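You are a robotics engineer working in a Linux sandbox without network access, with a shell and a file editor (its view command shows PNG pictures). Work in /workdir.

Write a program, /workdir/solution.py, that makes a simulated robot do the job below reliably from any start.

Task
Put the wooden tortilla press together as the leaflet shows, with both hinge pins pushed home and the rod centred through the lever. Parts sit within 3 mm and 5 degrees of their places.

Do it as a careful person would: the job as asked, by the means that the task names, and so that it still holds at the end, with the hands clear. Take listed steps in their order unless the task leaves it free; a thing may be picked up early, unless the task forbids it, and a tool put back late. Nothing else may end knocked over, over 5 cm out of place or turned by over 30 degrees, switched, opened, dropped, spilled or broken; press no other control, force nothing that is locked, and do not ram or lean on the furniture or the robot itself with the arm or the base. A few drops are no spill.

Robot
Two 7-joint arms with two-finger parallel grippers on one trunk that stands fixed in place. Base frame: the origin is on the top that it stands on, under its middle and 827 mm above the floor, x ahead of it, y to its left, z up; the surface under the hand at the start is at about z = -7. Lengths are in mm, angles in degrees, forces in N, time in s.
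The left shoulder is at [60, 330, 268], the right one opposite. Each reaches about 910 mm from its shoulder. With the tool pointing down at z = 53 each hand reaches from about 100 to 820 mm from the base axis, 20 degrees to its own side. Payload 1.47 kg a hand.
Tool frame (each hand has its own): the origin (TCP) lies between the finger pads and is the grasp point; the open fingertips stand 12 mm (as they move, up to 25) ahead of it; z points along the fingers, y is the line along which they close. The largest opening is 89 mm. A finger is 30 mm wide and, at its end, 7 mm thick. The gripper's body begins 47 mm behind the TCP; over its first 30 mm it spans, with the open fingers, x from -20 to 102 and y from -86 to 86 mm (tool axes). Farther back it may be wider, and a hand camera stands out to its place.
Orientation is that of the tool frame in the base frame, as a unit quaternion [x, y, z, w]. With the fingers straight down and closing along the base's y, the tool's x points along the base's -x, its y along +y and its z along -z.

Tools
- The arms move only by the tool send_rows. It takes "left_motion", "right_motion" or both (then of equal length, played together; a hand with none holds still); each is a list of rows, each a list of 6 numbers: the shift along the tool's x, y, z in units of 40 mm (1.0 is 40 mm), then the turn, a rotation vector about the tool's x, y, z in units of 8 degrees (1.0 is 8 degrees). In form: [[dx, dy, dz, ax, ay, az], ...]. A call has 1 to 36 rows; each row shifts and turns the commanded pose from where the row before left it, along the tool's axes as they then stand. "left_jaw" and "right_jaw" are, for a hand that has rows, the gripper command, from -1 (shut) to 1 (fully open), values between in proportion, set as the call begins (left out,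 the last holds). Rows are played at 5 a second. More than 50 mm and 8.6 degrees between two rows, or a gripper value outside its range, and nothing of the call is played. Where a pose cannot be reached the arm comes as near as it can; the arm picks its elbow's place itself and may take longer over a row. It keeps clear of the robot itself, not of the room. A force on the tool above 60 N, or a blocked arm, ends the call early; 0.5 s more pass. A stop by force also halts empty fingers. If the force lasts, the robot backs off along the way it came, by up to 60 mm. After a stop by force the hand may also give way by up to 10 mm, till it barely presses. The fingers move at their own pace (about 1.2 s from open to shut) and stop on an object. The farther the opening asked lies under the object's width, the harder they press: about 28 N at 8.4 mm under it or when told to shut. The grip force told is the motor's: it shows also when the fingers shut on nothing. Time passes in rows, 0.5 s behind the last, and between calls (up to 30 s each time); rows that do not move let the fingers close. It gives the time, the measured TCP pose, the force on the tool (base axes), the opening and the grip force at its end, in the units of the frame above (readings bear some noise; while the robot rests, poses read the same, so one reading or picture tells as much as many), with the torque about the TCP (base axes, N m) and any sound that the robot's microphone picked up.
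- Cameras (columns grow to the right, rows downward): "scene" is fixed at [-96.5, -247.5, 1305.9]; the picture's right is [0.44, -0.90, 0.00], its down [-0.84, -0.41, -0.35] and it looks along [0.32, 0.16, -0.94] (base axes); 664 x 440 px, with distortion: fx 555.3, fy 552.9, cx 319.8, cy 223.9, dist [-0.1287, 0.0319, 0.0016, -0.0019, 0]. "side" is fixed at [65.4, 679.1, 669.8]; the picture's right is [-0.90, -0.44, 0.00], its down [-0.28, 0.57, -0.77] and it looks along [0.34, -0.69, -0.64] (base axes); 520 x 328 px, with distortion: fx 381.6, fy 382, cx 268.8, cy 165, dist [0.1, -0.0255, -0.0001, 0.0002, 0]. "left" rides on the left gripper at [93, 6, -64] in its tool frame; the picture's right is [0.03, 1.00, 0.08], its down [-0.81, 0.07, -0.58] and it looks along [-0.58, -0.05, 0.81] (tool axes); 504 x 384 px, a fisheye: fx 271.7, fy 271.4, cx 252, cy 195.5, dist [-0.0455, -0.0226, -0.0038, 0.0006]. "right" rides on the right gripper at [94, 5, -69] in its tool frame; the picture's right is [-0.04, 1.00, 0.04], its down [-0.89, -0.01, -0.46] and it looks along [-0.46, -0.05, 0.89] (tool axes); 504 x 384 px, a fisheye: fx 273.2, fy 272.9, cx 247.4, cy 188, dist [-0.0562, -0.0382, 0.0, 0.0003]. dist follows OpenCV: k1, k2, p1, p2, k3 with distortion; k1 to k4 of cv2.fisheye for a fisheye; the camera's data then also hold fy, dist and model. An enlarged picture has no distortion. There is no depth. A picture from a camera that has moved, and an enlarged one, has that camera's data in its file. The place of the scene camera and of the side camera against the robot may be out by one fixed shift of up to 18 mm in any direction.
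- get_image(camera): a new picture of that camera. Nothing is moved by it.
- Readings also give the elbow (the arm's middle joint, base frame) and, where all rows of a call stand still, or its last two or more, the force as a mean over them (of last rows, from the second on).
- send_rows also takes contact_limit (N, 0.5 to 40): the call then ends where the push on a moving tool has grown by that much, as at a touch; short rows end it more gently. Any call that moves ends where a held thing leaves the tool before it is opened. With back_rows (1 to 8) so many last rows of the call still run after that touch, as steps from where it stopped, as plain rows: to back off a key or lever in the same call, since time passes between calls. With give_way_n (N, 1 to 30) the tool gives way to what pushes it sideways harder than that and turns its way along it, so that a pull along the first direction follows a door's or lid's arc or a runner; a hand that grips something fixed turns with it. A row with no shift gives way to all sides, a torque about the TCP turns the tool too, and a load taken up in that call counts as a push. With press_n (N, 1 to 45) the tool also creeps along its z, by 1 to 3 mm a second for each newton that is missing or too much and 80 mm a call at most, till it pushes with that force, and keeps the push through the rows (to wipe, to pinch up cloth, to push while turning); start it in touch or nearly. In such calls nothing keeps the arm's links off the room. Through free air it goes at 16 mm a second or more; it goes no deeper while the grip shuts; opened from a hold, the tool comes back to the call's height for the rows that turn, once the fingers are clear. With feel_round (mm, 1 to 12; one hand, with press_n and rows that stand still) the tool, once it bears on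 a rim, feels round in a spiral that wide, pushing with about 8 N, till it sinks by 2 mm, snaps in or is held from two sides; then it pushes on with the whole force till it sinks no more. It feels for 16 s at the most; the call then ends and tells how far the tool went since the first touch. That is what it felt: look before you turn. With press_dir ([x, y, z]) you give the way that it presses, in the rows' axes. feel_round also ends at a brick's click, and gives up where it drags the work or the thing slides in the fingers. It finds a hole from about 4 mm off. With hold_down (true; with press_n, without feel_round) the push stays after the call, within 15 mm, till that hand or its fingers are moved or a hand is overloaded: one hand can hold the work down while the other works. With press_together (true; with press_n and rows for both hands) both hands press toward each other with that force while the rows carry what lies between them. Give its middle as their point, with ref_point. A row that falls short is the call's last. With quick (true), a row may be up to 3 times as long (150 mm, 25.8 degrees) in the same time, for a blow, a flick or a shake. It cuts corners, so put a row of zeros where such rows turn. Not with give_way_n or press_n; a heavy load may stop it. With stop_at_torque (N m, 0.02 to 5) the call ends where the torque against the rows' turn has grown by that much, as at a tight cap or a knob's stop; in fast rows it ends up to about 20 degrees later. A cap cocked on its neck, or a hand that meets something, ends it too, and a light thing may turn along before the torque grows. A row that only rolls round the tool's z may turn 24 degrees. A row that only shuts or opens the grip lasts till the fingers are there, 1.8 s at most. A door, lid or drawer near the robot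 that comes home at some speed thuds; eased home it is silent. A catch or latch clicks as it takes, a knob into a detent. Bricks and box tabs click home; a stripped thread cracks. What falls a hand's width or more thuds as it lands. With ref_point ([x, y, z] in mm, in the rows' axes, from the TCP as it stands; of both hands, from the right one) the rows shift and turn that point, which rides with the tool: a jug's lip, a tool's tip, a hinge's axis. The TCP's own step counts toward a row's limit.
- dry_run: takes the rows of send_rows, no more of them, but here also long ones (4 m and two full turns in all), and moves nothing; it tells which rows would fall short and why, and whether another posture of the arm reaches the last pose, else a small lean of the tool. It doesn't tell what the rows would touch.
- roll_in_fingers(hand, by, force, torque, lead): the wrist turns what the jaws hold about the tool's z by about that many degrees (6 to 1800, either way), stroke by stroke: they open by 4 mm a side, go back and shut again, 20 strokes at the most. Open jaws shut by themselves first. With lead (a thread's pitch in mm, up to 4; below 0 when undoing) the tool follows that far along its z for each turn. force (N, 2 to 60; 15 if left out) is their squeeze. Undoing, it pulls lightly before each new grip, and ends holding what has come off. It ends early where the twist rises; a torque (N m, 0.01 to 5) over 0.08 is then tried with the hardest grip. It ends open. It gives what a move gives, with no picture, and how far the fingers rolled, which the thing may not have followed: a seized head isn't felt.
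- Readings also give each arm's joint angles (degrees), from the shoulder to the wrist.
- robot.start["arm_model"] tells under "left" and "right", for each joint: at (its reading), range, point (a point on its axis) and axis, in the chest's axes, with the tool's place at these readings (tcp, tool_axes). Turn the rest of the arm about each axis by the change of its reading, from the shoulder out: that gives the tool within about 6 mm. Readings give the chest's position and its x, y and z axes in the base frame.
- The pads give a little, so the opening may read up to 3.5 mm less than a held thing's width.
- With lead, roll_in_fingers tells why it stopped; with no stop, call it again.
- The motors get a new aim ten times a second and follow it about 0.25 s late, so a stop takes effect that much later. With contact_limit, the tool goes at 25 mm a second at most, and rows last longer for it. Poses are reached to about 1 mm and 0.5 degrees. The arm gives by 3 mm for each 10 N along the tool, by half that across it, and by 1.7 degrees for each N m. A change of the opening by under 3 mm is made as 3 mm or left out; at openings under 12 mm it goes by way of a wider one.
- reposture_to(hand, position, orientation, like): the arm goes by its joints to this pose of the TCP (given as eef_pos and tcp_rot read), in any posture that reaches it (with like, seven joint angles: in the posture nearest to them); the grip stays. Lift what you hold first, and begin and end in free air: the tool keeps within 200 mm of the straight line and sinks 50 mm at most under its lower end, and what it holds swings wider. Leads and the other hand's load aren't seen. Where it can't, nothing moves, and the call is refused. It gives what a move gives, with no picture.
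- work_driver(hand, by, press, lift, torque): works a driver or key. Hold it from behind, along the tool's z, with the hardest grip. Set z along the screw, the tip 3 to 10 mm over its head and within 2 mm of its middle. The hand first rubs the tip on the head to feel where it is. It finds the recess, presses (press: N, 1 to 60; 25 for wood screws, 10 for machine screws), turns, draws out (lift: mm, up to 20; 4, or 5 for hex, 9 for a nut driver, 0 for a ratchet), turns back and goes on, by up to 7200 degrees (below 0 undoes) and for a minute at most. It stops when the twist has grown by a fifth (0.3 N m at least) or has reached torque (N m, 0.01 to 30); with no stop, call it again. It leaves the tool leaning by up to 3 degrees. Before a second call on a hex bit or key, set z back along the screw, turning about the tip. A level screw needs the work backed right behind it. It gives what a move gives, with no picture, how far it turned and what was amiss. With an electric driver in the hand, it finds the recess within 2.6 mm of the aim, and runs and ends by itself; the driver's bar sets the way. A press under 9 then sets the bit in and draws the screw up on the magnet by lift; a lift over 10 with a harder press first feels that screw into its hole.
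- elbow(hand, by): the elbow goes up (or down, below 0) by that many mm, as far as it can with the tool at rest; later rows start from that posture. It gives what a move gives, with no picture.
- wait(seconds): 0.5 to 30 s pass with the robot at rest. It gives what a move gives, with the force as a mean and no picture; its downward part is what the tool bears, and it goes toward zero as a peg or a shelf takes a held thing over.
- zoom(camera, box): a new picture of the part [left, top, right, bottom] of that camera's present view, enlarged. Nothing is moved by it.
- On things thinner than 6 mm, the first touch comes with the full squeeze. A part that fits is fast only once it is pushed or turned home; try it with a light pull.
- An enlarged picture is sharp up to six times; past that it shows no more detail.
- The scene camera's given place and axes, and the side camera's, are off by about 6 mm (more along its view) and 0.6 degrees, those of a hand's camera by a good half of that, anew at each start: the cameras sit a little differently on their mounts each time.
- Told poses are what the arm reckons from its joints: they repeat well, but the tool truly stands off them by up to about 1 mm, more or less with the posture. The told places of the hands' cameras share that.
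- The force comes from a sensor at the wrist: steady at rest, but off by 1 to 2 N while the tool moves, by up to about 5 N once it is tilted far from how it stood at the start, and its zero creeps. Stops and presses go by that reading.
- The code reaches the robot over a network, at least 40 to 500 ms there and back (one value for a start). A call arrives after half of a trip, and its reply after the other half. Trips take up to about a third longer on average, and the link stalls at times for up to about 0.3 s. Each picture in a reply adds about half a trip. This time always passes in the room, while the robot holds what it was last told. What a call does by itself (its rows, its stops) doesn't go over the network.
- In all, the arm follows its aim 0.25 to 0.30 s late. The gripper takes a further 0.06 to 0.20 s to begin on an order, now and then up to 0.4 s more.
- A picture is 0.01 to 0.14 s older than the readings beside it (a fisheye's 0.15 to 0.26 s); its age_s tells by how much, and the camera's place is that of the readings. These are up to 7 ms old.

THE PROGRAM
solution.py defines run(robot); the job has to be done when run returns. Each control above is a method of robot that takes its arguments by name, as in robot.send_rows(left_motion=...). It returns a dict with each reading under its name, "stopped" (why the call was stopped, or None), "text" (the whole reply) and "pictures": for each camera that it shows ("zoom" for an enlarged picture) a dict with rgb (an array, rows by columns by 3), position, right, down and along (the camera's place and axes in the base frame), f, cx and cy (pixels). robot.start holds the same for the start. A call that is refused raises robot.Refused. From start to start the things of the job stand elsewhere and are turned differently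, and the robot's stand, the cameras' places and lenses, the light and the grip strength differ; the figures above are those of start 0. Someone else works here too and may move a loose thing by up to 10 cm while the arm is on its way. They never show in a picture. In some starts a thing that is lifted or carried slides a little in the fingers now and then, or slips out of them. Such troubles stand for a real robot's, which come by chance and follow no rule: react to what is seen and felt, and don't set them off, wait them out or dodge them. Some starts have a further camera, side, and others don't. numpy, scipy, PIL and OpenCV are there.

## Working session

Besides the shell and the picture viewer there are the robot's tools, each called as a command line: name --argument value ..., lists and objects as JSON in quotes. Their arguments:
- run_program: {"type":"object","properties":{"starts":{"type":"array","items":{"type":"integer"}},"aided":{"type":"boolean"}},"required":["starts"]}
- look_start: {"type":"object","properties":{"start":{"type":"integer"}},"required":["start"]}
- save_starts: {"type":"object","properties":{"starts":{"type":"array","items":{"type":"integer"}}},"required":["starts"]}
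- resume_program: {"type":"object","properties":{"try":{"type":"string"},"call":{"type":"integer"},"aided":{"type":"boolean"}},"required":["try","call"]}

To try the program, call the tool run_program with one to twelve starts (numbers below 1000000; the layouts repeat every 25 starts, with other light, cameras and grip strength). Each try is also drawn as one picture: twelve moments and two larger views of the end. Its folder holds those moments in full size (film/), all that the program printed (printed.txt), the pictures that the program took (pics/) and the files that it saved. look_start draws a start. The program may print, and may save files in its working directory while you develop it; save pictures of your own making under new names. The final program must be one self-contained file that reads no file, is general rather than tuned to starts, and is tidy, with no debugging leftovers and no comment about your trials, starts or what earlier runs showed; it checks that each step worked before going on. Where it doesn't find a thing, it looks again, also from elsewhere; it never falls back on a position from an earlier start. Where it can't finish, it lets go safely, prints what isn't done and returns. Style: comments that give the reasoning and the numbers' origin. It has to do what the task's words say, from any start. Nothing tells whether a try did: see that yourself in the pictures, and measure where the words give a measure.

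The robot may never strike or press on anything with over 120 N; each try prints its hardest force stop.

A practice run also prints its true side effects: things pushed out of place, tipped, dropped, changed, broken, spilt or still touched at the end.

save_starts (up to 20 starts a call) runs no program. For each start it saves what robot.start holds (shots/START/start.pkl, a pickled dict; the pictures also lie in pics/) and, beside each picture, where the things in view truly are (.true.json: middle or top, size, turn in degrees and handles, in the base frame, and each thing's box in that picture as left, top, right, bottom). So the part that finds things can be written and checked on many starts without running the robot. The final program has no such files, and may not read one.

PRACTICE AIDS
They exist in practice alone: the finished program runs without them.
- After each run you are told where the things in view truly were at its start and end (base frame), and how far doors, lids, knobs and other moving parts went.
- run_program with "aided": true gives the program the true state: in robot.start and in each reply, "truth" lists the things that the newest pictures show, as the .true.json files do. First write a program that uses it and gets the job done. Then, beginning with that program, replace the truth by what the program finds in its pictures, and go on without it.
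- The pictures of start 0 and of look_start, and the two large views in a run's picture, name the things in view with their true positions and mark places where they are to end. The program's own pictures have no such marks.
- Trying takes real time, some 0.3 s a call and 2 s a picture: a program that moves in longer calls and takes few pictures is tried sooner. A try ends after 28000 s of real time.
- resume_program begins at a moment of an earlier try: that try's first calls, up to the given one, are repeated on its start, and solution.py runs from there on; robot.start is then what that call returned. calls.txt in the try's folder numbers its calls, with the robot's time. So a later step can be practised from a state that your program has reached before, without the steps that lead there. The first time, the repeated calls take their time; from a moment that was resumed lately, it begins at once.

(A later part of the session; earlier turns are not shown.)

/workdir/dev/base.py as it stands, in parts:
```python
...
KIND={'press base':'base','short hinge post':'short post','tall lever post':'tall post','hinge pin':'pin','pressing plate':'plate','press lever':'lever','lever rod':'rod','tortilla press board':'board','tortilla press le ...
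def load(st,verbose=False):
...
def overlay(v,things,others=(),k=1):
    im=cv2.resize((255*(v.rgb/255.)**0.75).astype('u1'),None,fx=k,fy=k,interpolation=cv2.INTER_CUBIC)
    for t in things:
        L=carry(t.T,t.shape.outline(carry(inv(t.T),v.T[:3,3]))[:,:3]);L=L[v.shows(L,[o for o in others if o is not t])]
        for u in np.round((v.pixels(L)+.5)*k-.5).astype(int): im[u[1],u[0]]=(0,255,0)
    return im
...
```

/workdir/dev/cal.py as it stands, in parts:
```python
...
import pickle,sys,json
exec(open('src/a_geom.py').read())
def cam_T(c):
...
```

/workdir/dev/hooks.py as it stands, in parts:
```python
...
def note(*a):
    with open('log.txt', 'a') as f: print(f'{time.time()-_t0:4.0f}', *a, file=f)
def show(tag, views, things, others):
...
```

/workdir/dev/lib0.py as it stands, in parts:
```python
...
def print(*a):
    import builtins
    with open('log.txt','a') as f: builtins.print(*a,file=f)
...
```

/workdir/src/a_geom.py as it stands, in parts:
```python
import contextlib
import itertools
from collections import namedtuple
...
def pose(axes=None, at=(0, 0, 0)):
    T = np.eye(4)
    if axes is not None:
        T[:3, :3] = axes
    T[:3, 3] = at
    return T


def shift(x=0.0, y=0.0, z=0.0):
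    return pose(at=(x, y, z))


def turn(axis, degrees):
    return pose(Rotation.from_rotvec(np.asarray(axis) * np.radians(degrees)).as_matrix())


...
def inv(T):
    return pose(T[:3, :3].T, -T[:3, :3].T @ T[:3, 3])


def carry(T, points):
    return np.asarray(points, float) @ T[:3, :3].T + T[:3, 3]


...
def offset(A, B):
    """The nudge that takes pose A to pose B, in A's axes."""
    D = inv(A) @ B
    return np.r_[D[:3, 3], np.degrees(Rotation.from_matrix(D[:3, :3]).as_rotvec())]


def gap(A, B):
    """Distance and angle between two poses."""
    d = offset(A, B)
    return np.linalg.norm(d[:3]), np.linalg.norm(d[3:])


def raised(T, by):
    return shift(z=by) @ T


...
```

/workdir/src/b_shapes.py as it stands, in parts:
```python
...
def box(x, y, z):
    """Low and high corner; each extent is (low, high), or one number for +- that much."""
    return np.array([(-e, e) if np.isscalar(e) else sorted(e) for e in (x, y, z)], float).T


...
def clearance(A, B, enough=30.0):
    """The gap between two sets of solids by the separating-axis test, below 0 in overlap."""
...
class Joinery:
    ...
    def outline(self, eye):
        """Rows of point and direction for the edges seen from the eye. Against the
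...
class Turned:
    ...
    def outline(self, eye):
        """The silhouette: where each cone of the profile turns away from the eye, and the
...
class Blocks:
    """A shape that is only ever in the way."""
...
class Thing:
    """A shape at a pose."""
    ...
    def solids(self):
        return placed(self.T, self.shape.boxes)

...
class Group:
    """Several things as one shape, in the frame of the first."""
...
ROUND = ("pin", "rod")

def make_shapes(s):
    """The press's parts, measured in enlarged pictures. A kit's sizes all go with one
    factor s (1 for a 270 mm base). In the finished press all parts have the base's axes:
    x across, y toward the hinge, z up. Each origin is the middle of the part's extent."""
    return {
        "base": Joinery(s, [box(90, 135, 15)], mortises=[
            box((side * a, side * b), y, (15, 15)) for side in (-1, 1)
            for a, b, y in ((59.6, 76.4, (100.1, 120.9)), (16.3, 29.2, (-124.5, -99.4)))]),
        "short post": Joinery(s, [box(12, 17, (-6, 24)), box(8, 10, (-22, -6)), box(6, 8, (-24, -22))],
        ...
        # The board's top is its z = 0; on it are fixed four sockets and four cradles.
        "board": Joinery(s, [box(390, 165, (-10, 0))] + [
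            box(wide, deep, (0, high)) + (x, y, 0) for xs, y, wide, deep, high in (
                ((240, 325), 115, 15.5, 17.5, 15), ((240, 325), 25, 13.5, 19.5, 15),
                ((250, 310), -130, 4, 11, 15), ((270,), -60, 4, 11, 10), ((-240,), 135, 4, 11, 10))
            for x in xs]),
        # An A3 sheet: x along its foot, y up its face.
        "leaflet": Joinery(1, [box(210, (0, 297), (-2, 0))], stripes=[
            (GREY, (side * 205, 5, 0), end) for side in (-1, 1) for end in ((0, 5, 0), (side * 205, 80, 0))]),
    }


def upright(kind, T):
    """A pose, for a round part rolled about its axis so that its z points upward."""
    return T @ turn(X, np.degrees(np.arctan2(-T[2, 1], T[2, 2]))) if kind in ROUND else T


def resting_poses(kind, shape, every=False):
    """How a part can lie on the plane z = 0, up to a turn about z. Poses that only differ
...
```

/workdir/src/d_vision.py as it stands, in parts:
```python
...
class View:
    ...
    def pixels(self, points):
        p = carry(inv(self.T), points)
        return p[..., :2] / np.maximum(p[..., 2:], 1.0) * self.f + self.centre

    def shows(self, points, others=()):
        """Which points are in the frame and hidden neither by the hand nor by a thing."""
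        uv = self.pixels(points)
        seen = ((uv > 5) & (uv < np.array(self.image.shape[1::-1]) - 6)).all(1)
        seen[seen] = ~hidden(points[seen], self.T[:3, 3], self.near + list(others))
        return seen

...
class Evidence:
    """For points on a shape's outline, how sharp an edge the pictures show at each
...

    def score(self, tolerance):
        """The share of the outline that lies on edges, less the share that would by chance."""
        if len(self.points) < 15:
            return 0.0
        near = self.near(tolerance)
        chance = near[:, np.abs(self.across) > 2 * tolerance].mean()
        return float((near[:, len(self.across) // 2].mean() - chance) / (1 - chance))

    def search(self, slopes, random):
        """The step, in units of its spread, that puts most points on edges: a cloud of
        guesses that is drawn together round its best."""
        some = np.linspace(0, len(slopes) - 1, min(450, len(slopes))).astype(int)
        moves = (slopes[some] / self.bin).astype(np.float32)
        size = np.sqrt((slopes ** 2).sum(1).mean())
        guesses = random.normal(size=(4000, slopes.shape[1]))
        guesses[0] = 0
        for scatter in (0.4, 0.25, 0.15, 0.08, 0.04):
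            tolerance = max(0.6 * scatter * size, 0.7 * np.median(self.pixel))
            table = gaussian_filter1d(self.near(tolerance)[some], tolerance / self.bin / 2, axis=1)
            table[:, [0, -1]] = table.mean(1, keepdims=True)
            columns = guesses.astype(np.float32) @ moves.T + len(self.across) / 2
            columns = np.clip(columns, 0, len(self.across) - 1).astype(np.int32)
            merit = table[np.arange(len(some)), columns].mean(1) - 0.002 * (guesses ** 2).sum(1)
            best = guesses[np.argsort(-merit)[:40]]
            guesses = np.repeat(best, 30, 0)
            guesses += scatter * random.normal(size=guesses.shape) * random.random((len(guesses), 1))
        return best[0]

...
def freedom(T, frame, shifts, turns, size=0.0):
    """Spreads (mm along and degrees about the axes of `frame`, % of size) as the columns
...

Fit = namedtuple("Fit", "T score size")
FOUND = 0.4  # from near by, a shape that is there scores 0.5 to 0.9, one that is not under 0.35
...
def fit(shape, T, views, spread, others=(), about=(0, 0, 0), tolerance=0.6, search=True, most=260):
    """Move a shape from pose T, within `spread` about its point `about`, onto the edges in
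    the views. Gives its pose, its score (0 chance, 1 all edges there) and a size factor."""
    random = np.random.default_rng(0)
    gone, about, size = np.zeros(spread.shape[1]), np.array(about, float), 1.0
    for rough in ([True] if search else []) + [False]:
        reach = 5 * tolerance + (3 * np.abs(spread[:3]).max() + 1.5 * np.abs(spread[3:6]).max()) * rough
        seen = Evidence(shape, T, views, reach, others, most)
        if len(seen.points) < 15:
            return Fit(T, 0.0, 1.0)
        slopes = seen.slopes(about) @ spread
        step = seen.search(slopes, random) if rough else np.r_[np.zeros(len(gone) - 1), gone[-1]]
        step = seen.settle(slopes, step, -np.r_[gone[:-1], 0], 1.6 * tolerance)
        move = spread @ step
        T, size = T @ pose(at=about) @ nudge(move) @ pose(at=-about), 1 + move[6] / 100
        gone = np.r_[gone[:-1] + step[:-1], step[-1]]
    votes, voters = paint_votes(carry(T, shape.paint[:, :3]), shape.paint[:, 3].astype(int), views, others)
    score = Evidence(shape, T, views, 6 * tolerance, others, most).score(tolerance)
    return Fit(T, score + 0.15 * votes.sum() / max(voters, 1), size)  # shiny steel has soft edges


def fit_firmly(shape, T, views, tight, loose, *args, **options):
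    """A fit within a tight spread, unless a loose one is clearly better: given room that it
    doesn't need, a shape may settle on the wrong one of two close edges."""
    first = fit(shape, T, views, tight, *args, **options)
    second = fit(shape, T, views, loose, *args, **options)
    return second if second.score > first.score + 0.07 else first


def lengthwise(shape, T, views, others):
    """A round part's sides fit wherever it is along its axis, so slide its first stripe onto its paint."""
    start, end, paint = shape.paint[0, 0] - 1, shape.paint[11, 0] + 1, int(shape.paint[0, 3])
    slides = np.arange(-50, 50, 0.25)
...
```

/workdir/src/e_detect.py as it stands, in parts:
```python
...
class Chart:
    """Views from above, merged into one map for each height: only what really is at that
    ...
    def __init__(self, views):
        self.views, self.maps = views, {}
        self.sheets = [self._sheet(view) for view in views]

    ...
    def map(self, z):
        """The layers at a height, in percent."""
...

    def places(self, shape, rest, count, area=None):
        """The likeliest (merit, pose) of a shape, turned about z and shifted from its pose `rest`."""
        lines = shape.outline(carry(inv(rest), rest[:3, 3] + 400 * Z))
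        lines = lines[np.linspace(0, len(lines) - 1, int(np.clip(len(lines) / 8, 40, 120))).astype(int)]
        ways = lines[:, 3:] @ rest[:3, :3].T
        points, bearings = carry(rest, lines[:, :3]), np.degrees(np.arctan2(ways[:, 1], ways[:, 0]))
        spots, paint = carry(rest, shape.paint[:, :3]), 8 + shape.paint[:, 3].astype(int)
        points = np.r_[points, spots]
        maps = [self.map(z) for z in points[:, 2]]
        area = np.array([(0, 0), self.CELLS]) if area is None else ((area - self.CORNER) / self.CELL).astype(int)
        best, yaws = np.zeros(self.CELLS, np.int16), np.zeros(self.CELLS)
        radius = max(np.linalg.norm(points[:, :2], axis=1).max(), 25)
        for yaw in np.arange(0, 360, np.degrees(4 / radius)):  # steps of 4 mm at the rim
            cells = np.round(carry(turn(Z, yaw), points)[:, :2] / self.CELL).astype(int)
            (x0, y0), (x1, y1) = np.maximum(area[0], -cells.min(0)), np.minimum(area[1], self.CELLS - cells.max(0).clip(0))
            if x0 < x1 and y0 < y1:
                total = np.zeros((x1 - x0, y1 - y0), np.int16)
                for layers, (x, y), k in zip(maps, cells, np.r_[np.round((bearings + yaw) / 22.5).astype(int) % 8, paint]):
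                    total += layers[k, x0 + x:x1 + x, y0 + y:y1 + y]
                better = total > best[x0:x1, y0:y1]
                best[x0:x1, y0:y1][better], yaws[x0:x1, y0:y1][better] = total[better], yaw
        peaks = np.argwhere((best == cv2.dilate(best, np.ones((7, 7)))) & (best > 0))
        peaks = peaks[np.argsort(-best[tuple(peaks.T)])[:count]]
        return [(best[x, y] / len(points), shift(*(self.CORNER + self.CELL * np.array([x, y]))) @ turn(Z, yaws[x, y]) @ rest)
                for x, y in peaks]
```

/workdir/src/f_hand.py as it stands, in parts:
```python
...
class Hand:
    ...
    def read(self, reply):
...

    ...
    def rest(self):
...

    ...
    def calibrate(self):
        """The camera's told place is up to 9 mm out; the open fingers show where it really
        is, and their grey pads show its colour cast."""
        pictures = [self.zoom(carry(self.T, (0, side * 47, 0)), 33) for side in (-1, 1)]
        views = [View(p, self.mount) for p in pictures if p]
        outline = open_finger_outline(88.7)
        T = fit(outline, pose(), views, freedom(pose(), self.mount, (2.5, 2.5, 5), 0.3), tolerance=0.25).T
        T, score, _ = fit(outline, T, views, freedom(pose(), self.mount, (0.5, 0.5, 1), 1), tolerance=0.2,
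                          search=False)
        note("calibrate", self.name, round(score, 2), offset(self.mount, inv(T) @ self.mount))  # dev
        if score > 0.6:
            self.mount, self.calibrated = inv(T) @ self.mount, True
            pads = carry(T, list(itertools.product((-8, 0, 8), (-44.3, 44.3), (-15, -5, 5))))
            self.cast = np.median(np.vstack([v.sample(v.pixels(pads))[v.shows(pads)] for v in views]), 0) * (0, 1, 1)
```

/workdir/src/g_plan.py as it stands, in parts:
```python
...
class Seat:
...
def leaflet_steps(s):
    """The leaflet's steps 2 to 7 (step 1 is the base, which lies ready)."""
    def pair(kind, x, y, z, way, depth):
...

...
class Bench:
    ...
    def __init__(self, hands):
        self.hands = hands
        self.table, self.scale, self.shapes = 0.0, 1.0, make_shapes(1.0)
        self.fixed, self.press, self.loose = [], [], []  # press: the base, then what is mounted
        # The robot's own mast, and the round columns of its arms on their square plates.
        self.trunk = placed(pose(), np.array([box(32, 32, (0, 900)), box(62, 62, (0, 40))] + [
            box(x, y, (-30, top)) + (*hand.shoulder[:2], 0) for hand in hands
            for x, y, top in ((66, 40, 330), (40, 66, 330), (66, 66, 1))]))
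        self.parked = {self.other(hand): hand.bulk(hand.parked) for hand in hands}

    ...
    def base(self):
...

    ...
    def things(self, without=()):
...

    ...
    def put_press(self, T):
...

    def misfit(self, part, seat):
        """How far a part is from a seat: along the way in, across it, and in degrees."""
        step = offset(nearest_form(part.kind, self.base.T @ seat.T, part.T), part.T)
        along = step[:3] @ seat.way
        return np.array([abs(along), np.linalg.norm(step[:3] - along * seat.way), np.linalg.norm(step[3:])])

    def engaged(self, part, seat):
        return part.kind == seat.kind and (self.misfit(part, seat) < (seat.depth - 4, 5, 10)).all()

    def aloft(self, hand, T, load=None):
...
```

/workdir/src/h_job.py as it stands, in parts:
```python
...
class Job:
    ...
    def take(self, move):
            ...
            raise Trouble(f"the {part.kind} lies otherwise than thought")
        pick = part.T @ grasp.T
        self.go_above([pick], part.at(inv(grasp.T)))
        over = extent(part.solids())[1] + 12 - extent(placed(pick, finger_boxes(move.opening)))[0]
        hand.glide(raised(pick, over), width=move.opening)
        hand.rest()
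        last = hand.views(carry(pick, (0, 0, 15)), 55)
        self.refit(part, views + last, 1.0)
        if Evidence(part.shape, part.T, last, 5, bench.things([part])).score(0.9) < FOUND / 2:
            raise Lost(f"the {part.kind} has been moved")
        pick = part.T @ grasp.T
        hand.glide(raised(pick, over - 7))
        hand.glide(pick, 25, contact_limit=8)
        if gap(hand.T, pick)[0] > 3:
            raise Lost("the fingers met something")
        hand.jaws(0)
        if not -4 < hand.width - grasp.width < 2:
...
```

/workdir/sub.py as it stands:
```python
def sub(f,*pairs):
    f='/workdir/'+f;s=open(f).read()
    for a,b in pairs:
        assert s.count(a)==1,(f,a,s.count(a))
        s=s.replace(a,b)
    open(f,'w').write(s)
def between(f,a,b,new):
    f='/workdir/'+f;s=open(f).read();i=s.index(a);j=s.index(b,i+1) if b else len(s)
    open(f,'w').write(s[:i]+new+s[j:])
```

```bash
cd /workdir && python - <<'E'
from sub import *
sub('src/e_detect.py',
('''        lines = lines[np.linspace(0, len(lines) - 1, int(''','''        lines = lines[carry(rest, lines[:, :3])[:, 2] < 160]  # higher up the views hardly overlap
        lines = lines[np.linspace(0, len(lines) - 1, int('''))
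open('src/e_detect.py','a').write('''

KIT = {"plate": 1, "lever": 1, "pin": 2, "rod": 1, "tall post": 2, "short post": 2}  # the plainest to see first


class Stocktaking:
    """Puts on the bench what some views from above show. The chart proposes places, a fit in
    the views themselves decides, and what has been found rules out its room for the rest."""

    SEEN = 0.3  # from so far off, things score less than FOUND

    def __init__(self, bench, views):
        self.bench, self.views, self.chart = bench, views, Chart(views)

    def fitted(self, shape, T, kind=None, size=0.0):
        points = carry(T, shape.outline(carry(inv(T), T[:3, 3] + 400 * Z))[::9, :3])
        shares = np.array([view.shows(points).mean() for view in self.views])
        views = [self.views[i] for i in np.argsort(-shares)[:8] if shares[i]]
        spin = 170 / np.ptp(points, axis=0).max()
        flat, others = freedom(T, pose(), (2.5, 2.5, 0.7 + 1.5 * size), (0, 0, max(spin, 0.5)), size), self.bench.things()
        if kind == "leaflet":
            return fit(shape, T, views, freedom(T, T, (8, 2, 2), (2, 1, 1)), others, tolerance=1.2)
        if kind in ROUND:  # which may lie across an edge
            return fit_firmly(shape, T, views, flat, freedom(T, pose(), 4, 2 * spin), others, tolerance=0.9, most=120)
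        return fit(shape, T, views, flat, others, tolerance=0.9, most=260 if len(points) > 60 else 120)

    def likeliest(self, shape, rests, count):
        places = [place for rest in rests for place in self.chart.places(shape, rest, count)]
        return [T for _, T in sorted(places, key=lambda place: -place[0])]

    def size_up(self):
        """The base gives the kit's size, and the table's height, which is within 1 cm of z = -7."""
        bench = self.bench
        guesses = [(*place, s) for s in np.arange(0.9, 1.09, 0.03) for z in (10, 18, 26)
                   for place in self.chart.places(make_shapes(s)["base"], shift(z=z), 1)]
        found, s = max(((self.fitted(make_shapes(s)["base"], T @ turn(Z, flip), size=1.5), s)
                        for _, T, s in sorted(guesses, key=lambda g: -g[0])[:4] for flip in (0, 180)),
                       key=lambda f: f[0].score)
        s *= found.size
        found = self.fitted(make_shapes(s)["base"], found.T, size=0.5)
        note("  base", round(found.score, 2), s * found.size, found.T[:3, 3])  # dev
        if found.score > self.SEEN:
            bench.scale = s * found.size
            bench.shapes, bench.table = make_shapes(bench.scale), found.T[2, 3] - 25 * bench.scale
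            bench.press = [Thing("base", bench.shapes["base"], found.T)]

    def find_press(self):
        bench, press = self.bench, self.bench.press
        if not press:
            self.size_up()
            return bool(bench.press)
        shape, bench.press = Group(press), []
        found = max((self.fitted(shape, T) for T in [press[0].T] + self.likeliest(shape, [shift(z=press[0].T[2, 3])], 3)),
                    key=lambda f: f.score)
        bench.press = press
        note("  press", round(found.score, 2), offset(bench.base.T, found.T))  # dev
        if found.score > self.SEEN:
            bench.put_press(found.T)
        return found.score > self.SEEN

    def leeway(self, thing):
        """The gap between a thing and the others; the board's sockets and cradles are hollow."""
        others = [t.solids()[:1 if t.kind == "board" else None] for t in self.bench.things()]
        return clearance(thing.solids(), np.concatenate(others + [self.bench.solids(self.bench.things())]), 5)

    def guesses(self, kind):
        """Where a thing may be: in one of its seats, or resting on the table or on something flat."""
        bench, shape = self.bench, self.bench.shapes[kind]
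        board = bench.table + 10 * bench.scale
        if kind == "board":
            return self.likeliest(shape, [shift(z=board)], 3)
        if kind == "leaflet":  # leaning back on its stand
            return self.likeliest(shape, [shift(z=bench.table) @ turn(X, 63)], 8)
        levels = [bench.table, board] + [t.T[2, 3] + t.shape.boxes[0, 1, 2] for t in bench.things() if t.kind in ("base", "plate")]
        rests = [raised(T, z) for T in resting_poses(kind, shape) for z in levels]
        rests += [shift(z=board + 14 * bench.scale)] * (kind == "rod")  # in its cradles
        lying = (T for T in self.likeliest(shape, rests, 25) if kind in ROUND or -4 < self.leeway(Thing(kind, shape, T)) < 2)
        seats = [bench.base.T @ seat.T for seats in leaflet_steps(bench.scale).values() for seat in seats if seat.kind == kind]
        if kind in ROUND:
            seats = [lengthwise(shape, T @ shift(x), self.views, bench.things()) for T in seats for x in (-40, 40)]
        return seats + list(itertools.islice(lying, 30 if "post" in kind else 10))

    def find(self, kind, wanted):
        bench, shape = self.bench, self.bench.shapes[kind]
        fits = [self.fitted(shape, T, kind) for T in self.guesses(kind)] if wanted else []
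        # A place where a closer look has shown no such part comes last.
        for found in sorted(fits, key=lambda f: any(t.kind == kind and gap(t.T, f.T)[0] < 5 for t in bench.phantoms) - f.score):
            thing = Thing(kind, shape, upright(kind, found.T))
            if (kind not in KIT or self.leeway(thing) > -3) and wanted >= 0: note("  cand", kind, wanted, round(found.score, 2), found.T[:3, 3]); wanted -= not wanted  # dev
            if wanted > 0 and found.score > self.SEEN and (kind not in KIT or bench.in_a_seat(thing) or self.leeway(thing) > -3) \\
                    and all(t.kind != kind or gap(t.T, thing.T)[0] > 8 for t in bench.things()):
                (bench.loose if kind in KIT else bench.fixed).append(thing)
                wanted -= 1
        return wanted <= 0

    def run(self):
        """Gives the kinds of things that were not found."""
        bench = self.bench
        bench.fixed, bench.loose = [], []
        if not self.find_press():
            return ["base"]
        return [kind for kind, count in {"board": 1, "leaflet": 1, **KIT}.items()
                if not self.find(kind, count - sum(t.kind == kind for t in bench.press))]
''')
sub('src/b_shapes.py',("def make_shapes(s):","@functools.cache\ndef make_shapes(s):"))
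sub('src/a_geom.py',("import itertools","import functools\nimport itertools"))
sub('src/e_detect.py',("rest, count, area=None):","rest, count):"),
("        area = np.array([(0, 0), self.CELLS]) if area is None else ((area - self.CORNER) / self.CELL).astype(int)\n",""),
("np.maximum(area[0], -cells.min(0)), np.minimum(area[1], self.CELLS - cells.max(0).clip(0))","(-cells.min(0)).clip(0), self.CELLS - cells.max(0).clip(0)"),
("self.views, self.maps = views, {}","self.maps = {}"))
sub('src/g_plan.py',
('''# press: the base, then what is mounted
''','''# press: the base, then what is mounted
        self.phantoms = []  # parts that a close look did not find
'''),
('''(self.misfit(part, seat) < (seat.depth - 4, 5, 10)).all()
''','''(self.misfit(part, seat) < (seat.depth - 2, 7, 15)).all()

    def in_a_seat(self, part):
        return any(self.engaged(part, seat) for seats in leaflet_steps(self.scale).values() for seat in seats)
'''))
E
cat > dev/t_det.py <<'E'
exec(open('/workdir/dev/base.py').read())
L=[];note=lambda *a:L.append(a)
class R: pass
def stock(st,V=None):
    V0,tr=load(st);V=V or [v for v in V0 if v.tag=='survey']
    r=R();r.start=pickle.load(open(f'/workdir/shots/{st}/start.pkl','rb'));j=Job(r)
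    return j,Stocktaking(j.bench,V).run(),tr
if __name__=='__main__':
  for st in map(int,sys.argv[1:]):
    L.clear();t=time.time();j,miss,tr=stock(st);b=j.bench
    s=[t for t in tr if 'board' in t['name']][0]['size'][0]/780
    print('start',st,'missing',miss,'ds%',round(100*(b.scale/s-1),2),'table',round(b.table,1),'base',L[0][1],round(time.time()-t),'s')
    o=[]
    for th in b.things():
        c=(th.T@shift(y=148.5*(th.kind=='leaflet'),z=2.5*(th.kind=='board')))[:3,3]
        o.append(f"{th.kind[:5]} {min(np.linalg.norm(c-x['centre']) for x in tr if KIND.get(x['name'])==th.kind):.1f}")
    print('   ',' '.join(o));print('   ',' '.join(f'{a[1][:5]}{a[2]}:{a[3]}' for a in L[1:]))
    pickle.dump((b.scale,b.table,[(t.kind,t.T) for t in b.things()]),open(f'/workdir/v/stock{st}.pkl','wb'))
E
(python dev/t_det.py 0 1 2 3 4 5 > /tmp/a.txt 2>&1 & python dev/t_det.py 6 7 8 9 10 11 > /tmp/b.txt 2>&1; wait); cat /tmp/a.txt /tmp/b.txt
```

```text
start 0 missing [] ds% -0.16 table -5.9 base 0.9 36 s
    board 0.8 leafl 23.8 base 1.4 plate 1.4 lever 1.6 pin 1.3 pin 1.0 rod 1.4 tall  1.2 tall  1.0 short 1.1 short 0.9
    board1:0.77 board0:0.42 leafl1:1.04 leafl0:0.71 plate1:0.74 plate0:0.11 lever1:0.98 lever0:0.11 pin2:0.88 pin1:0.86 pin0:0.13 rod1:0.6 rod0:0.55 tall 2:0.88 tall 1:0.84 tall 0:0.39 short2:0.84 short1:0.82 short0:0.8
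start 1 missing [] ds% -0.27 table -5.0 base 0.89 35 s
    board 1.4 leafl 23.8 base 0.9 plate 1.2 lever 1.1 pin 1.0 pin 1.0 rod 559.3 tall  0.7 tall  1.3 short 279.7 short 1.2
    board1:0.73 board0:0.4 leafl1:1.12 leafl0:1.12 plate1:0.63 plate0:0.13 lever1:0.91 lever0:0.17 pin2:1.02 pin1:0.96 pin0:0.38 rod1:0.99 rod0:0.99 tall 2:0.88 tall 1:0.87 tall 0:0.58 short2:0.92 short1:0.81 short0:0.8
start 2 missing [] ds% -0.13 table -6.5 base 0.77 34 s
    board 0.7 leafl 24.9 base 1.9 plate 1.6 lever 2.2 pin 1.4 pin 2.1 rod 3.6 tall  1.5 tall  1.2 short 1.6 short 0.9
    board1:0.72 board0:0.37 leafl1:1.09 leafl0:0.9 plate1:0.77 plate0:0.1 lever1:0.78 lever0:0.1 pin2:0.81 pin1:0.7 pin0:0.34 rod1:0.62 rod0:-0.01 tall 2:0.77 tall 1:0.76 tall 0:0.43 short2:0.79 short1:0.72 short0:0.6
start 3 missing [] ds% -0.52 table -4.0 base 0.51 36 s
    board 2.7 leafl 25.2 base 0.8 plate 1.3 lever 1.7 pin 0.6 pin 1.4 rod 502.2 tall  1.6 tall  318.4 short 404.4 short 308.1
    board1:0.53 board0:0.32 leafl1:0.99 leafl0:0.99 plate1:0.81 plate0:0.17 lever1:0.55 lever0:0.16 pin2:1.03 pin1:0.79 pin0:0.28 rod1:0.76 rod0:0.65 tall 2:0.63 tall 1:0.45 tall 0:0.38 short2:0.83 short1:0.76 short0:0.71
start 4 missing ['pin'] ds% -0.31 table 0.1 base 0.87 36 s
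    board 1.6 leafl 24.6 base 1.5 plate 1.9 lever 1.4 pin 1.2 rod 459.0 tall  279.9 tall  1.7 short 1.5 short 1.3
    board1:0.66 board0:0.33 leafl1:1.04 leafl0:0.83 plate1:0.61 plate0:0.1 lever1:0.65 lever0:-0.11 pin2:0.71 pin1:0.3 pin1:0.05 pin1:0.04 pin1:-0.1 pin1:-0.11 rod1:0.87 rod0:0.75 tall 2:0.99 tall 1:0.79 tall 0:0.75 short2:0.8 short1:0.8 short0:0.48
start 5 missing [] ds% 0.02 table -4.1 base 0.74 35 s
    board 1.2 leafl 26.4 base 1.6 plate 1.6 lever 0.5 pin 0.8 pin 1.8 rod 502.2 tall  0.6 tall  0.7 short 0.5 short 0.3
    board1:0.74 board0:0.36 leafl1:1.09 leafl0:0.86 plate1:0.7 plate0:0.12 lever1:0.84 lever0:0.09 pin2:0.88 pin1:0.83 pin0:0.24 rod1:0.86 rod0:0.72 tall 2:0.83 tall 1:0.8 tall 0:0.35 short2:0.87 short1:0.78 short0:0.47
start 6 missing [] ds% -0.2 table -9.9 base 0.78 36 s
    board 0.9 leafl 22.8 base 1.1 plate 1.3 lever 0.8 pin 1.5 pin 0.6 rod 555.8 tall  0.7 tall  0.4 short 0.9 short 0.6
    board1:0.81 board0:0.44 leafl1:1.08 leafl0:0.85 plate1:0.68 plate0:0.13 lever1:0.69 lever0:0.19 pin2:0.69 pin1:0.67 pin0:0.38 rod1:1.02 rod0:0.99 tall 2:0.85 tall 1:0.82 tall 0:0.36 short2:0.83 short1:0.74 short0:0.39
start 7 missing [] ds% 0.13 table -6.3 base 0.83 34 s
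    board 1.0 leafl 26.7 base 0.9 plate 1.5 lever 1.0 pin 0.9 pin 0.9 rod 469.9 tall  0.8 tall  0.7 short 117.5 short 0.8
    board1:0.73 board0:0.39 leafl1:0.98 leafl0:0.8 plate1:0.71 plate0:0.1 lever1:0.93 lever0:0.08 pin2:0.71 pin1:0.58 pin0:0.2 rod1:0.99 rod0:0.81 tall 2:0.83 tall 1:0.77 tall 0:0.35 short2:0.88 short1:0.79 short0:0.72
start 8 missing [] ds% 0.05 table -0.2 base 0.68 35 s
    board 0.7 leafl 22.7 base 0.5 plate 0.7 lever 2.4 pin 1.5 pin 3.3 rod 567.5 tall  2.1 tall  3.9 short 2.0 short 2.0
    board1:0.57 board0:0.28 leafl1:0.96 leafl0:0.86 plate1:0.69 plate0:0.07 lever1:0.78 lever0:0.24 pin2:0.8 pin1:0.79 pin0:0.26 rod1:0.99 rod0:0.55 tall 2:0.73 tall 1:0.72 tall 0:0.25 short2:0.87 short1:0.81 short0:0.36
start 9 missing [] ds% 0.08 table -10.3 base 0.87 34 s
    board 0.5 leafl 25.3 base 1.0 plate 1.3 lever 0.4 pin 1.3 pin 1.2 rod 383.2 tall  1.1 tall  1.0 short 1.3 short 1.0
    board1:0.82 board0:0.46 leafl1:1.0 leafl0:0.67 plate1:0.72 plate0:0.12 lever1:0.97 lever0:0.88 pin2:0.83 pin1:0.71 pin0:0.07 rod1:1.02 rod0:1.02 tall 2:0.91 tall 1:0.76 tall 0:0.58 short2:0.61 short1:0.6 short0:0.52
start 10 missing [] ds% 0.53 table -2.6 base 0.51 36 s
    board 2.6 leafl 561.2 base 0.7 plate 1.3 lever 1.8 pin 1.3 pin 3.2 rod 604.6 tall  1.8 tall  2.2 short 2.2 short 3.0
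    board1:0.6 board0:0.31 leafl1:0.81 leafl0:0.79 plate1:0.77 plate0:0.11 lever1:0.88 lever0:0.28 pin2:0.86 pin1:0.7 pin0:0.3 rod1:0.98 rod0:0.72 tall 2:0.83 tall 1:0.82 tall 0:0.26 short2:0.72 short1:0.69 short0:0.28
start 11 missing [] ds% -0.45 table -8.1 base 0.78 35 s
    board 2.3 leafl 29.4 base 2.1 plate 1.7 lever 0.5 pin 2.0 pin 1.3 rod 2.9 tall  520.0 tall  1.4 short 1.2 short 21.9
    board1:0.75 board0:0.41 leafl1:0.83 leafl0:0.81 plate1:0.65 plate0:0.12 lever1:0.47 lever0:0.07 pin2:1.06 pin1:0.84 pin0:0.37 rod1:0.76 rod0:0.14 tall 2:0.92 tall 1:0.84 tall 0:0.81 short2:0.77 short1:0.57 short0:0.54
```

```bash
cd /workdir && cat > dev/v_stock.py <<'E'
exec(open('/workdir/dev/base.py').read())
ims=[]
for st in map(int,sys.argv[1:]):
    V,tr=load(st);V=[v for v in V if v.tag=='survey'];s,tb,Th=pickle.load(open(f'v/stock{st}.pkl','rb'));SH=make_shapes(s);Th=[Thing(k,SH[k],T) for k,T in Th]
    for th in Th:
        c=(th.T@shift(y=148.5*(th.kind=='leaflet')))[:3,3]
        if min(np.linalg.norm(c-x['centre']) for x in tr if KIND.get(x['name'])==th.kind)>6+30*(th.kind=='leaflet'):
            v=min(V,key=lambda v:np.linalg.norm(v.pixels(th.T[:3,3])-250));u=v.pixels(th.T[:3,3])
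            im=overlay(v,[th],Th,2);im=cv2.getRectSubPix(im,(240,240),tuple(map(float,u*2)));cv2.putText(im,f'{st} {th.kind} {th.T[:3,3].round()}',(2,12),0,.38,(255,0,255));ims.append(im)
ims+=[ims[0]*0]*(-len(ims)%6)
cv2.imwrite('v/a.jpg',np.vstack([np.hstack(ims[i:i+6]) for i in range(0,len(ims),6)])[...,::-1])
E
python dev/v_stock.py 1 3 4 5 7 10 11
```

```text
(no output)
```

View /workdir/v/a.jpg

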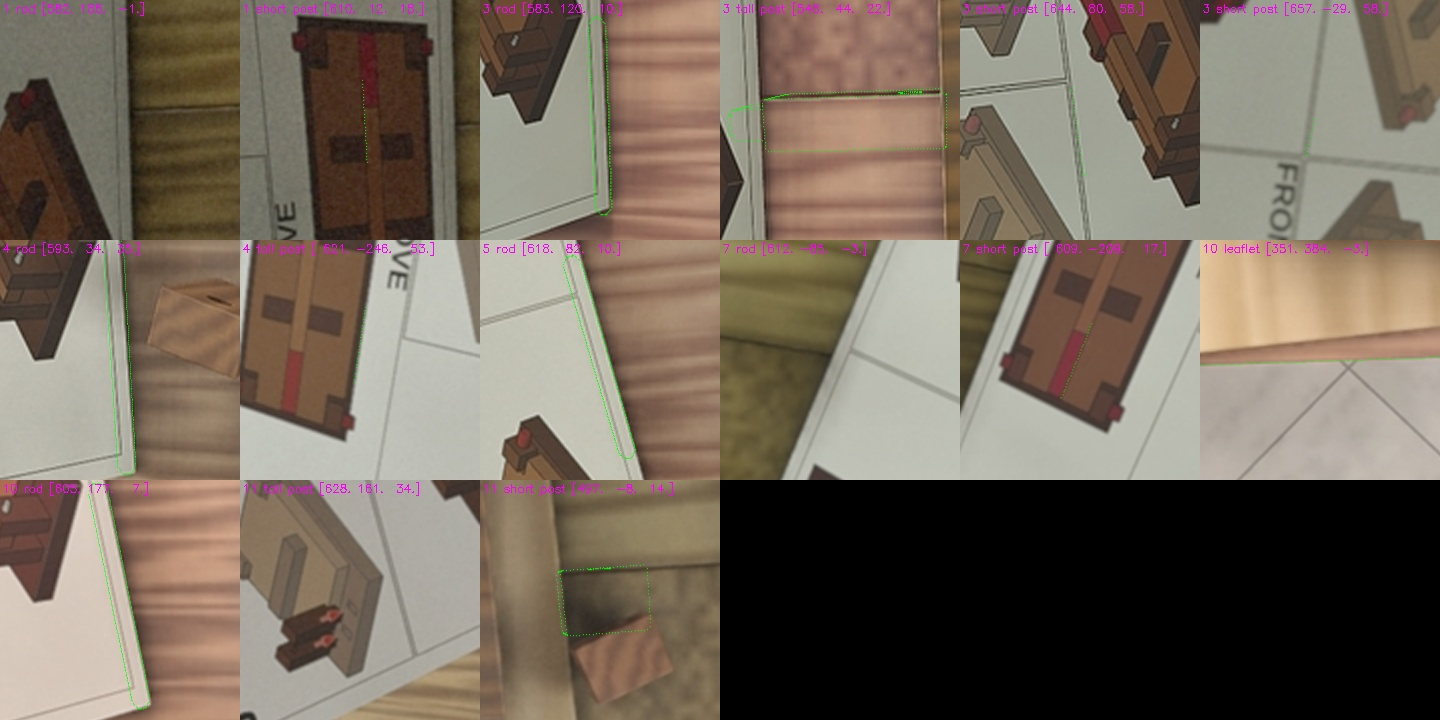

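```bash
cd /workdir && python - <<'E'
from sub import *
between('src/d_vision.py','    def score(self','    def search(','''    def score(self, tolerance):
        """The share of the outline that lies on edges, less the share that would by chance; and
        the same for its worse half by corners, which is low where only a side or two happen to fit."""
        if len(self.points) < 15:
            return 0.0, 0.0
        near = self.near(tolerance)
        chance = near[:, np.abs(self.across) > 2 * tolerance].mean()
        on_edge = (near[:, len(self.across) // 2] - chance) / (1 - chance)
        corner = (self.points > self.points.mean(0)) @ (1, 2, 4)
        by_corner = np.bincount(corner, on_edge)[corner] / np.bincount(corner)[corner]
        return float(on_edge.mean()), float(np.sort(by_corner)[:len(corner) // 2].mean())

''')
sub('src/d_vision.py',
('namedtuple("Fit", "T score size")','namedtuple("Fit", "T score worse_half size")'),
("Fit(T, 0.0, 1.0)","Fit(T, 0.0, 0.0, 1.0)"),
("    score = Evidence(shape, T, views, 6","    score, worse_half = Evidence(shape, T, views, 6"),
("max(voters, 1), size)","max(voters, 1), worse_half, size)"),
("Gives its pose, its score (0 chance, 1 all edges there) and a size factor.","Gives its pose, its scores (0 chance, 1 all edges there) and a size factor."))
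sub('src/f_hand.py',("T, score, _ = fit(outline","T, score, *_ = fit(outline"),("tolerance=0.2,\n                          search","tolerance=0.2,\n                           search"))
sub('src/h_job.py',(".score(0.9) <",".score(0.9)[0] <"))
sub('src/b_shapes.py',('''(side * 205, 80, 0))]),
''','''(side * 205, 80, 0))]),
        "leaflet's stand": Blocks([box(212, (-4, 297), (-130, 2))]),
'''))
between('src/e_detect.py','    def fitted(',None,'''    def fitted(self, shape, T, kind=None, size=0.0):
        points = carry(T, shape.outline(carry(inv(T), T[:3, 3] + 400 * Z))[::9, :3])
        shares = np.array([view.shows(points).mean() for view in self.views])
        views = [self.views[i] for i in np.argsort(-shares)[:None if kind == "board" else 8] if shares[i]]
        spin = 170 / np.ptp(points, axis=0).max()
        flat = freedom(T, pose(), (2.5, 2.5, 0.7 + 1.5 * size), (0, 0, max(spin, 0.5)), size)
        others = self.bench.things(self.bench.press if kind == "base" else ())
        if kind == "leaflet":
            return fit(shape, T, views, freedom(T, T, (8, 2, 2), (2, 1, 1)), others, tolerance=1.2)
        if kind in ROUND:  # which may lie across an edge
            return fit_firmly(shape, T, views, flat, freedom(T, pose(), 3, 1.5 * spin), others, tolerance=0.9, most=120)
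        return fit(shape, T, views, flat, others, tolerance=0.9, most=120 if "post" in kind else 260)

    def likeliest(self, shape, rests, count):
        places = [place for rest in rests for place in self.chart.places(shape, rest, count)]
        return [T for _, T in sorted(places, key=lambda place: -place[0])]

    def sized(self, kind, guesses, doubt):
        """The best fit from some guesses of pose and of the kit's size, and the size by that fit."""
        found, s = max(((self.fitted(make_shapes(s)[kind], T, kind, doubt), s) for T, s in guesses),
                       key=lambda pair: pair[0].score)
        note("  sized", kind, round(found.score, 2), s * found.size, found.T[:3, 3])  # dev
        return found, round(s * found.size, 4)

    def size_up(self):
        """The base tells the table's height, which is within 1 cm of z = -7, and the kit's size;
        the board, being three times as long, then tells that size better."""
        bench = self.bench
        guesses = sorted(((*place, s) for s in np.arange(0.9, 1.09, 0.03) for z in (10, 18, 26)
                          for place in self.chart.places(make_shapes(s)["base"], shift(z=z), 1)), key=lambda g: -g[0])
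        base, s = self.sized("base", [(T @ turn(Z, flip), s) for _, T, s in guesses[:3] for flip in (0, 180)], 1.5)
        base, s = self.sized("base", [(base.T, s + more) for more in (-0.01, 0, 0.01)], 0.7)
        board, board_size = self.sized("board", [(T, s + more) for more in (-0.006, 0, 0.006) for T in self.likeliest(
            make_shapes(s + more)["board"], [shift(z=base.T[2, 3] - 15 * s)], 1)], 0.3)
        s = board_size if board.score > FOUND else s
        base, s = self.sized("base", [(raised(base.T, by), s) for by in (-2, 0, 2)], 0)
        if base.score > self.SEEN:
            bench.scale, bench.shapes, bench.table = s, make_shapes(s), base.T[2, 3] - 25 * s
            bench.press = [Thing("base", bench.shapes["base"], base.T)]
        return base.score > self.SEEN

    def find_press(self):
        bench, shape = self.bench, Group(self.bench.press)
        guesses = [bench.base.T] + self.likeliest(shape, [shift(z=bench.base.T[2, 3])], 3)
        found = max((self.fitted(shape, T, "base") for T in guesses), key=lambda f: f.score)
        note("  press", round(found.score, 2), offset(bench.base.T, found.T))  # dev
        if found.score > self.SEEN:
            bench.put_press(found.T)
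        return found.score > self.SEEN

    def leeway(self, thing):
        """The gap between a thing and the others; the board's sockets and cradles are hollow."""
        others = [t.solids()[:1 if t.kind == "board" else None] for t in self.bench.things()]
        return clearance(thing.solids(), np.concatenate(others + [self.bench.solids(self.bench.things())]), 5)

    def guesses(self, kind):
        """Where a thing may be: in one of its seats, or resting on the table or on something flat."""
        bench, shape = self.bench, self.bench.shapes[kind]
        board = bench.table + 10 * bench.scale
        if kind == "board":
            return self.likeliest(shape, [shift(z=board)], 2)
        if kind == "leaflet":  # leaning back, away from the robot
            return [T for T in self.likeliest(shape, [shift(z=bench.table) @ turn(X, 63)], 60) if T[0, 1] > 0.3][:8]
        levels = [bench.table, board] + [t.T[2, 3] + t.shape.boxes[0, 1, 2] for t in bench.things()
                                         if t.kind in ("base", "plate")]
        rests = [raised(T, z) for T in resting_poses(kind, shape) for z in levels]
        rests += [shift(z=board + 14 * bench.scale)] * (kind == "rod")  # in its cradles
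        rests += [shift(z=board + 2) @ turn(Y, tilt) for tilt in (-7, 17) if kind == "pin"]  # across the board's edge
        lying = (T for T in self.likeliest(shape, rests, 30) if -4 < self.leeway(Thing(kind, shape, T)) < 2 + 4 * (kind in ROUND))
        seats = [bench.base.T @ seat.T for seat in bench.seats() if seat.kind == kind]
        if kind in ROUND:
            seats = [lengthwise(shape, T @ shift(x), self.views, bench.things()) for T in seats for x in (-40, 40)]
        return seats + list(itertools.islice(lying, 30 if "post" in kind else 12))

    def find(self, kind, wanted):
        """Put up to so many things of a kind on the bench; tells whether all were found."""
        bench, shape = self.bench, self.bench.shapes[kind]
        fits = [self.fitted(shape, T, kind) for T in self.guesses(kind)] if wanted else []

        def merit(found):
            refuted = any(t.kind == kind and gap(t.T, found.T)[0] < 5 for t in bench.phantoms)
            return found.score + found.worse_half - refuted

        for found in sorted(fits, key=merit, reverse=True):
            thing = Thing(kind, shape, upright(kind, found.T))
            possible = kind not in KIT or self.leeway(thing) > -3 or any(bench.engaged(thing, s) for s in bench.seats())
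            new = all(t.kind != kind or gap(t.T, thing.T)[0] > 15 for t in bench.things())
            if possible and new and wanted >= 0: note("  cand", kind, wanted, round(found.score, 2), round(found.worse_half, 2), found.T[:3, 3]); wanted -= not wanted  # dev
            if wanted > 0 and found.score > self.SEEN and possible and new:
                (bench.loose if kind in KIT else bench.fixed).append(thing)
                bench.fixed += [Thing("stand", bench.shapes["leaflet's stand"], thing.T)] * (kind == "leaflet")
                wanted -= 1
        return wanted <= 0

    def run(self):
        """Gives the kinds of things that were not found."""
        bench = self.bench
        bench.fixed, bench.loose = [], []
        if not (self.find_press() if bench.press else self.size_up()):
            return ["base"]
        return [kind for kind, count in {"board": 1, "leaflet": 1, **KIT}.items()
                if not self.find(kind, count - sum(t.kind == kind for t in bench.press))]
''')
sub('src/e_detect.py',("def fitted(self, shape, T, kind=None, size","def fitted(self, shape, T, kind, size"))
sub('src/g_plan.py',('''
    def in_a_seat(self, part):
        return any(self.engaged(part, seat) for seats in leaflet_steps(self.scale).values() for seat in seats)
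''',''),('''    def misfit(self''','''    def seats(self):
        return [seat for seats in leaflet_steps(self.scale).values() for seat in seats]

    def misfit(self'''))
sub('dev/t_det.py',("'base',L[0][1],","[(a[2],round(a[3]/s,4)) for a in L[:4]],"),("    for th in b.things():\n","    for th in [t for t in b.things() if t.kind!='stand']:\n"),("{a[3]}' for a in L[1:]","{a[3]}/{a[4]}' for a in L[6:]"),("for t in b.things()])","for t in b.things() if t.kind!='stand'])"),("round(a[3]/s,4)","float(round(a[3]/s,4))"))
E
(python dev/t_det.py 0 1 2 3 4 5 > /tmp/a.txt 2>&1 & python dev/t_det.py 6 7 8 9 10 11 > /tmp/b.txt 2>&1; wait); cat /tmp/a.txt /tmp/b.txt | sed 's/0\././g'
```

```text
Traceback (most recent call last):
  File "/workdir/dev/t_det.py", line 10, in <module>
    L.clear();t=time.time();j,miss,tr=stock(st);b=j.bench
                                      ~~~~~^^^^
  File "/workdir/dev/t_det.py", line 5, in stock
    V0,tr=load(st);V=V or [v for v in V0 if v.tag=='survey']
          ~~~~^^^^
  File "<string>", line 16, in load
ValueError: too many values to unpack (expected 3)
Traceback (most recent call last):
  File "/workdir/dev/t_det.py", line 10, in <module>
    L.clear();t=time.time();j,miss,tr=stock(st);b=j.bench
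                                      ~~~~~^^^^
  File "/workdir/dev/t_det.py", line 5, in stock
    V0,tr=load(st);V=V or [v for v in V0 if v.tag=='survey']
          ~~~~^^^^
  File "<string>", line 16, in load
ValueError: too many values to unpack (expected 3)
```

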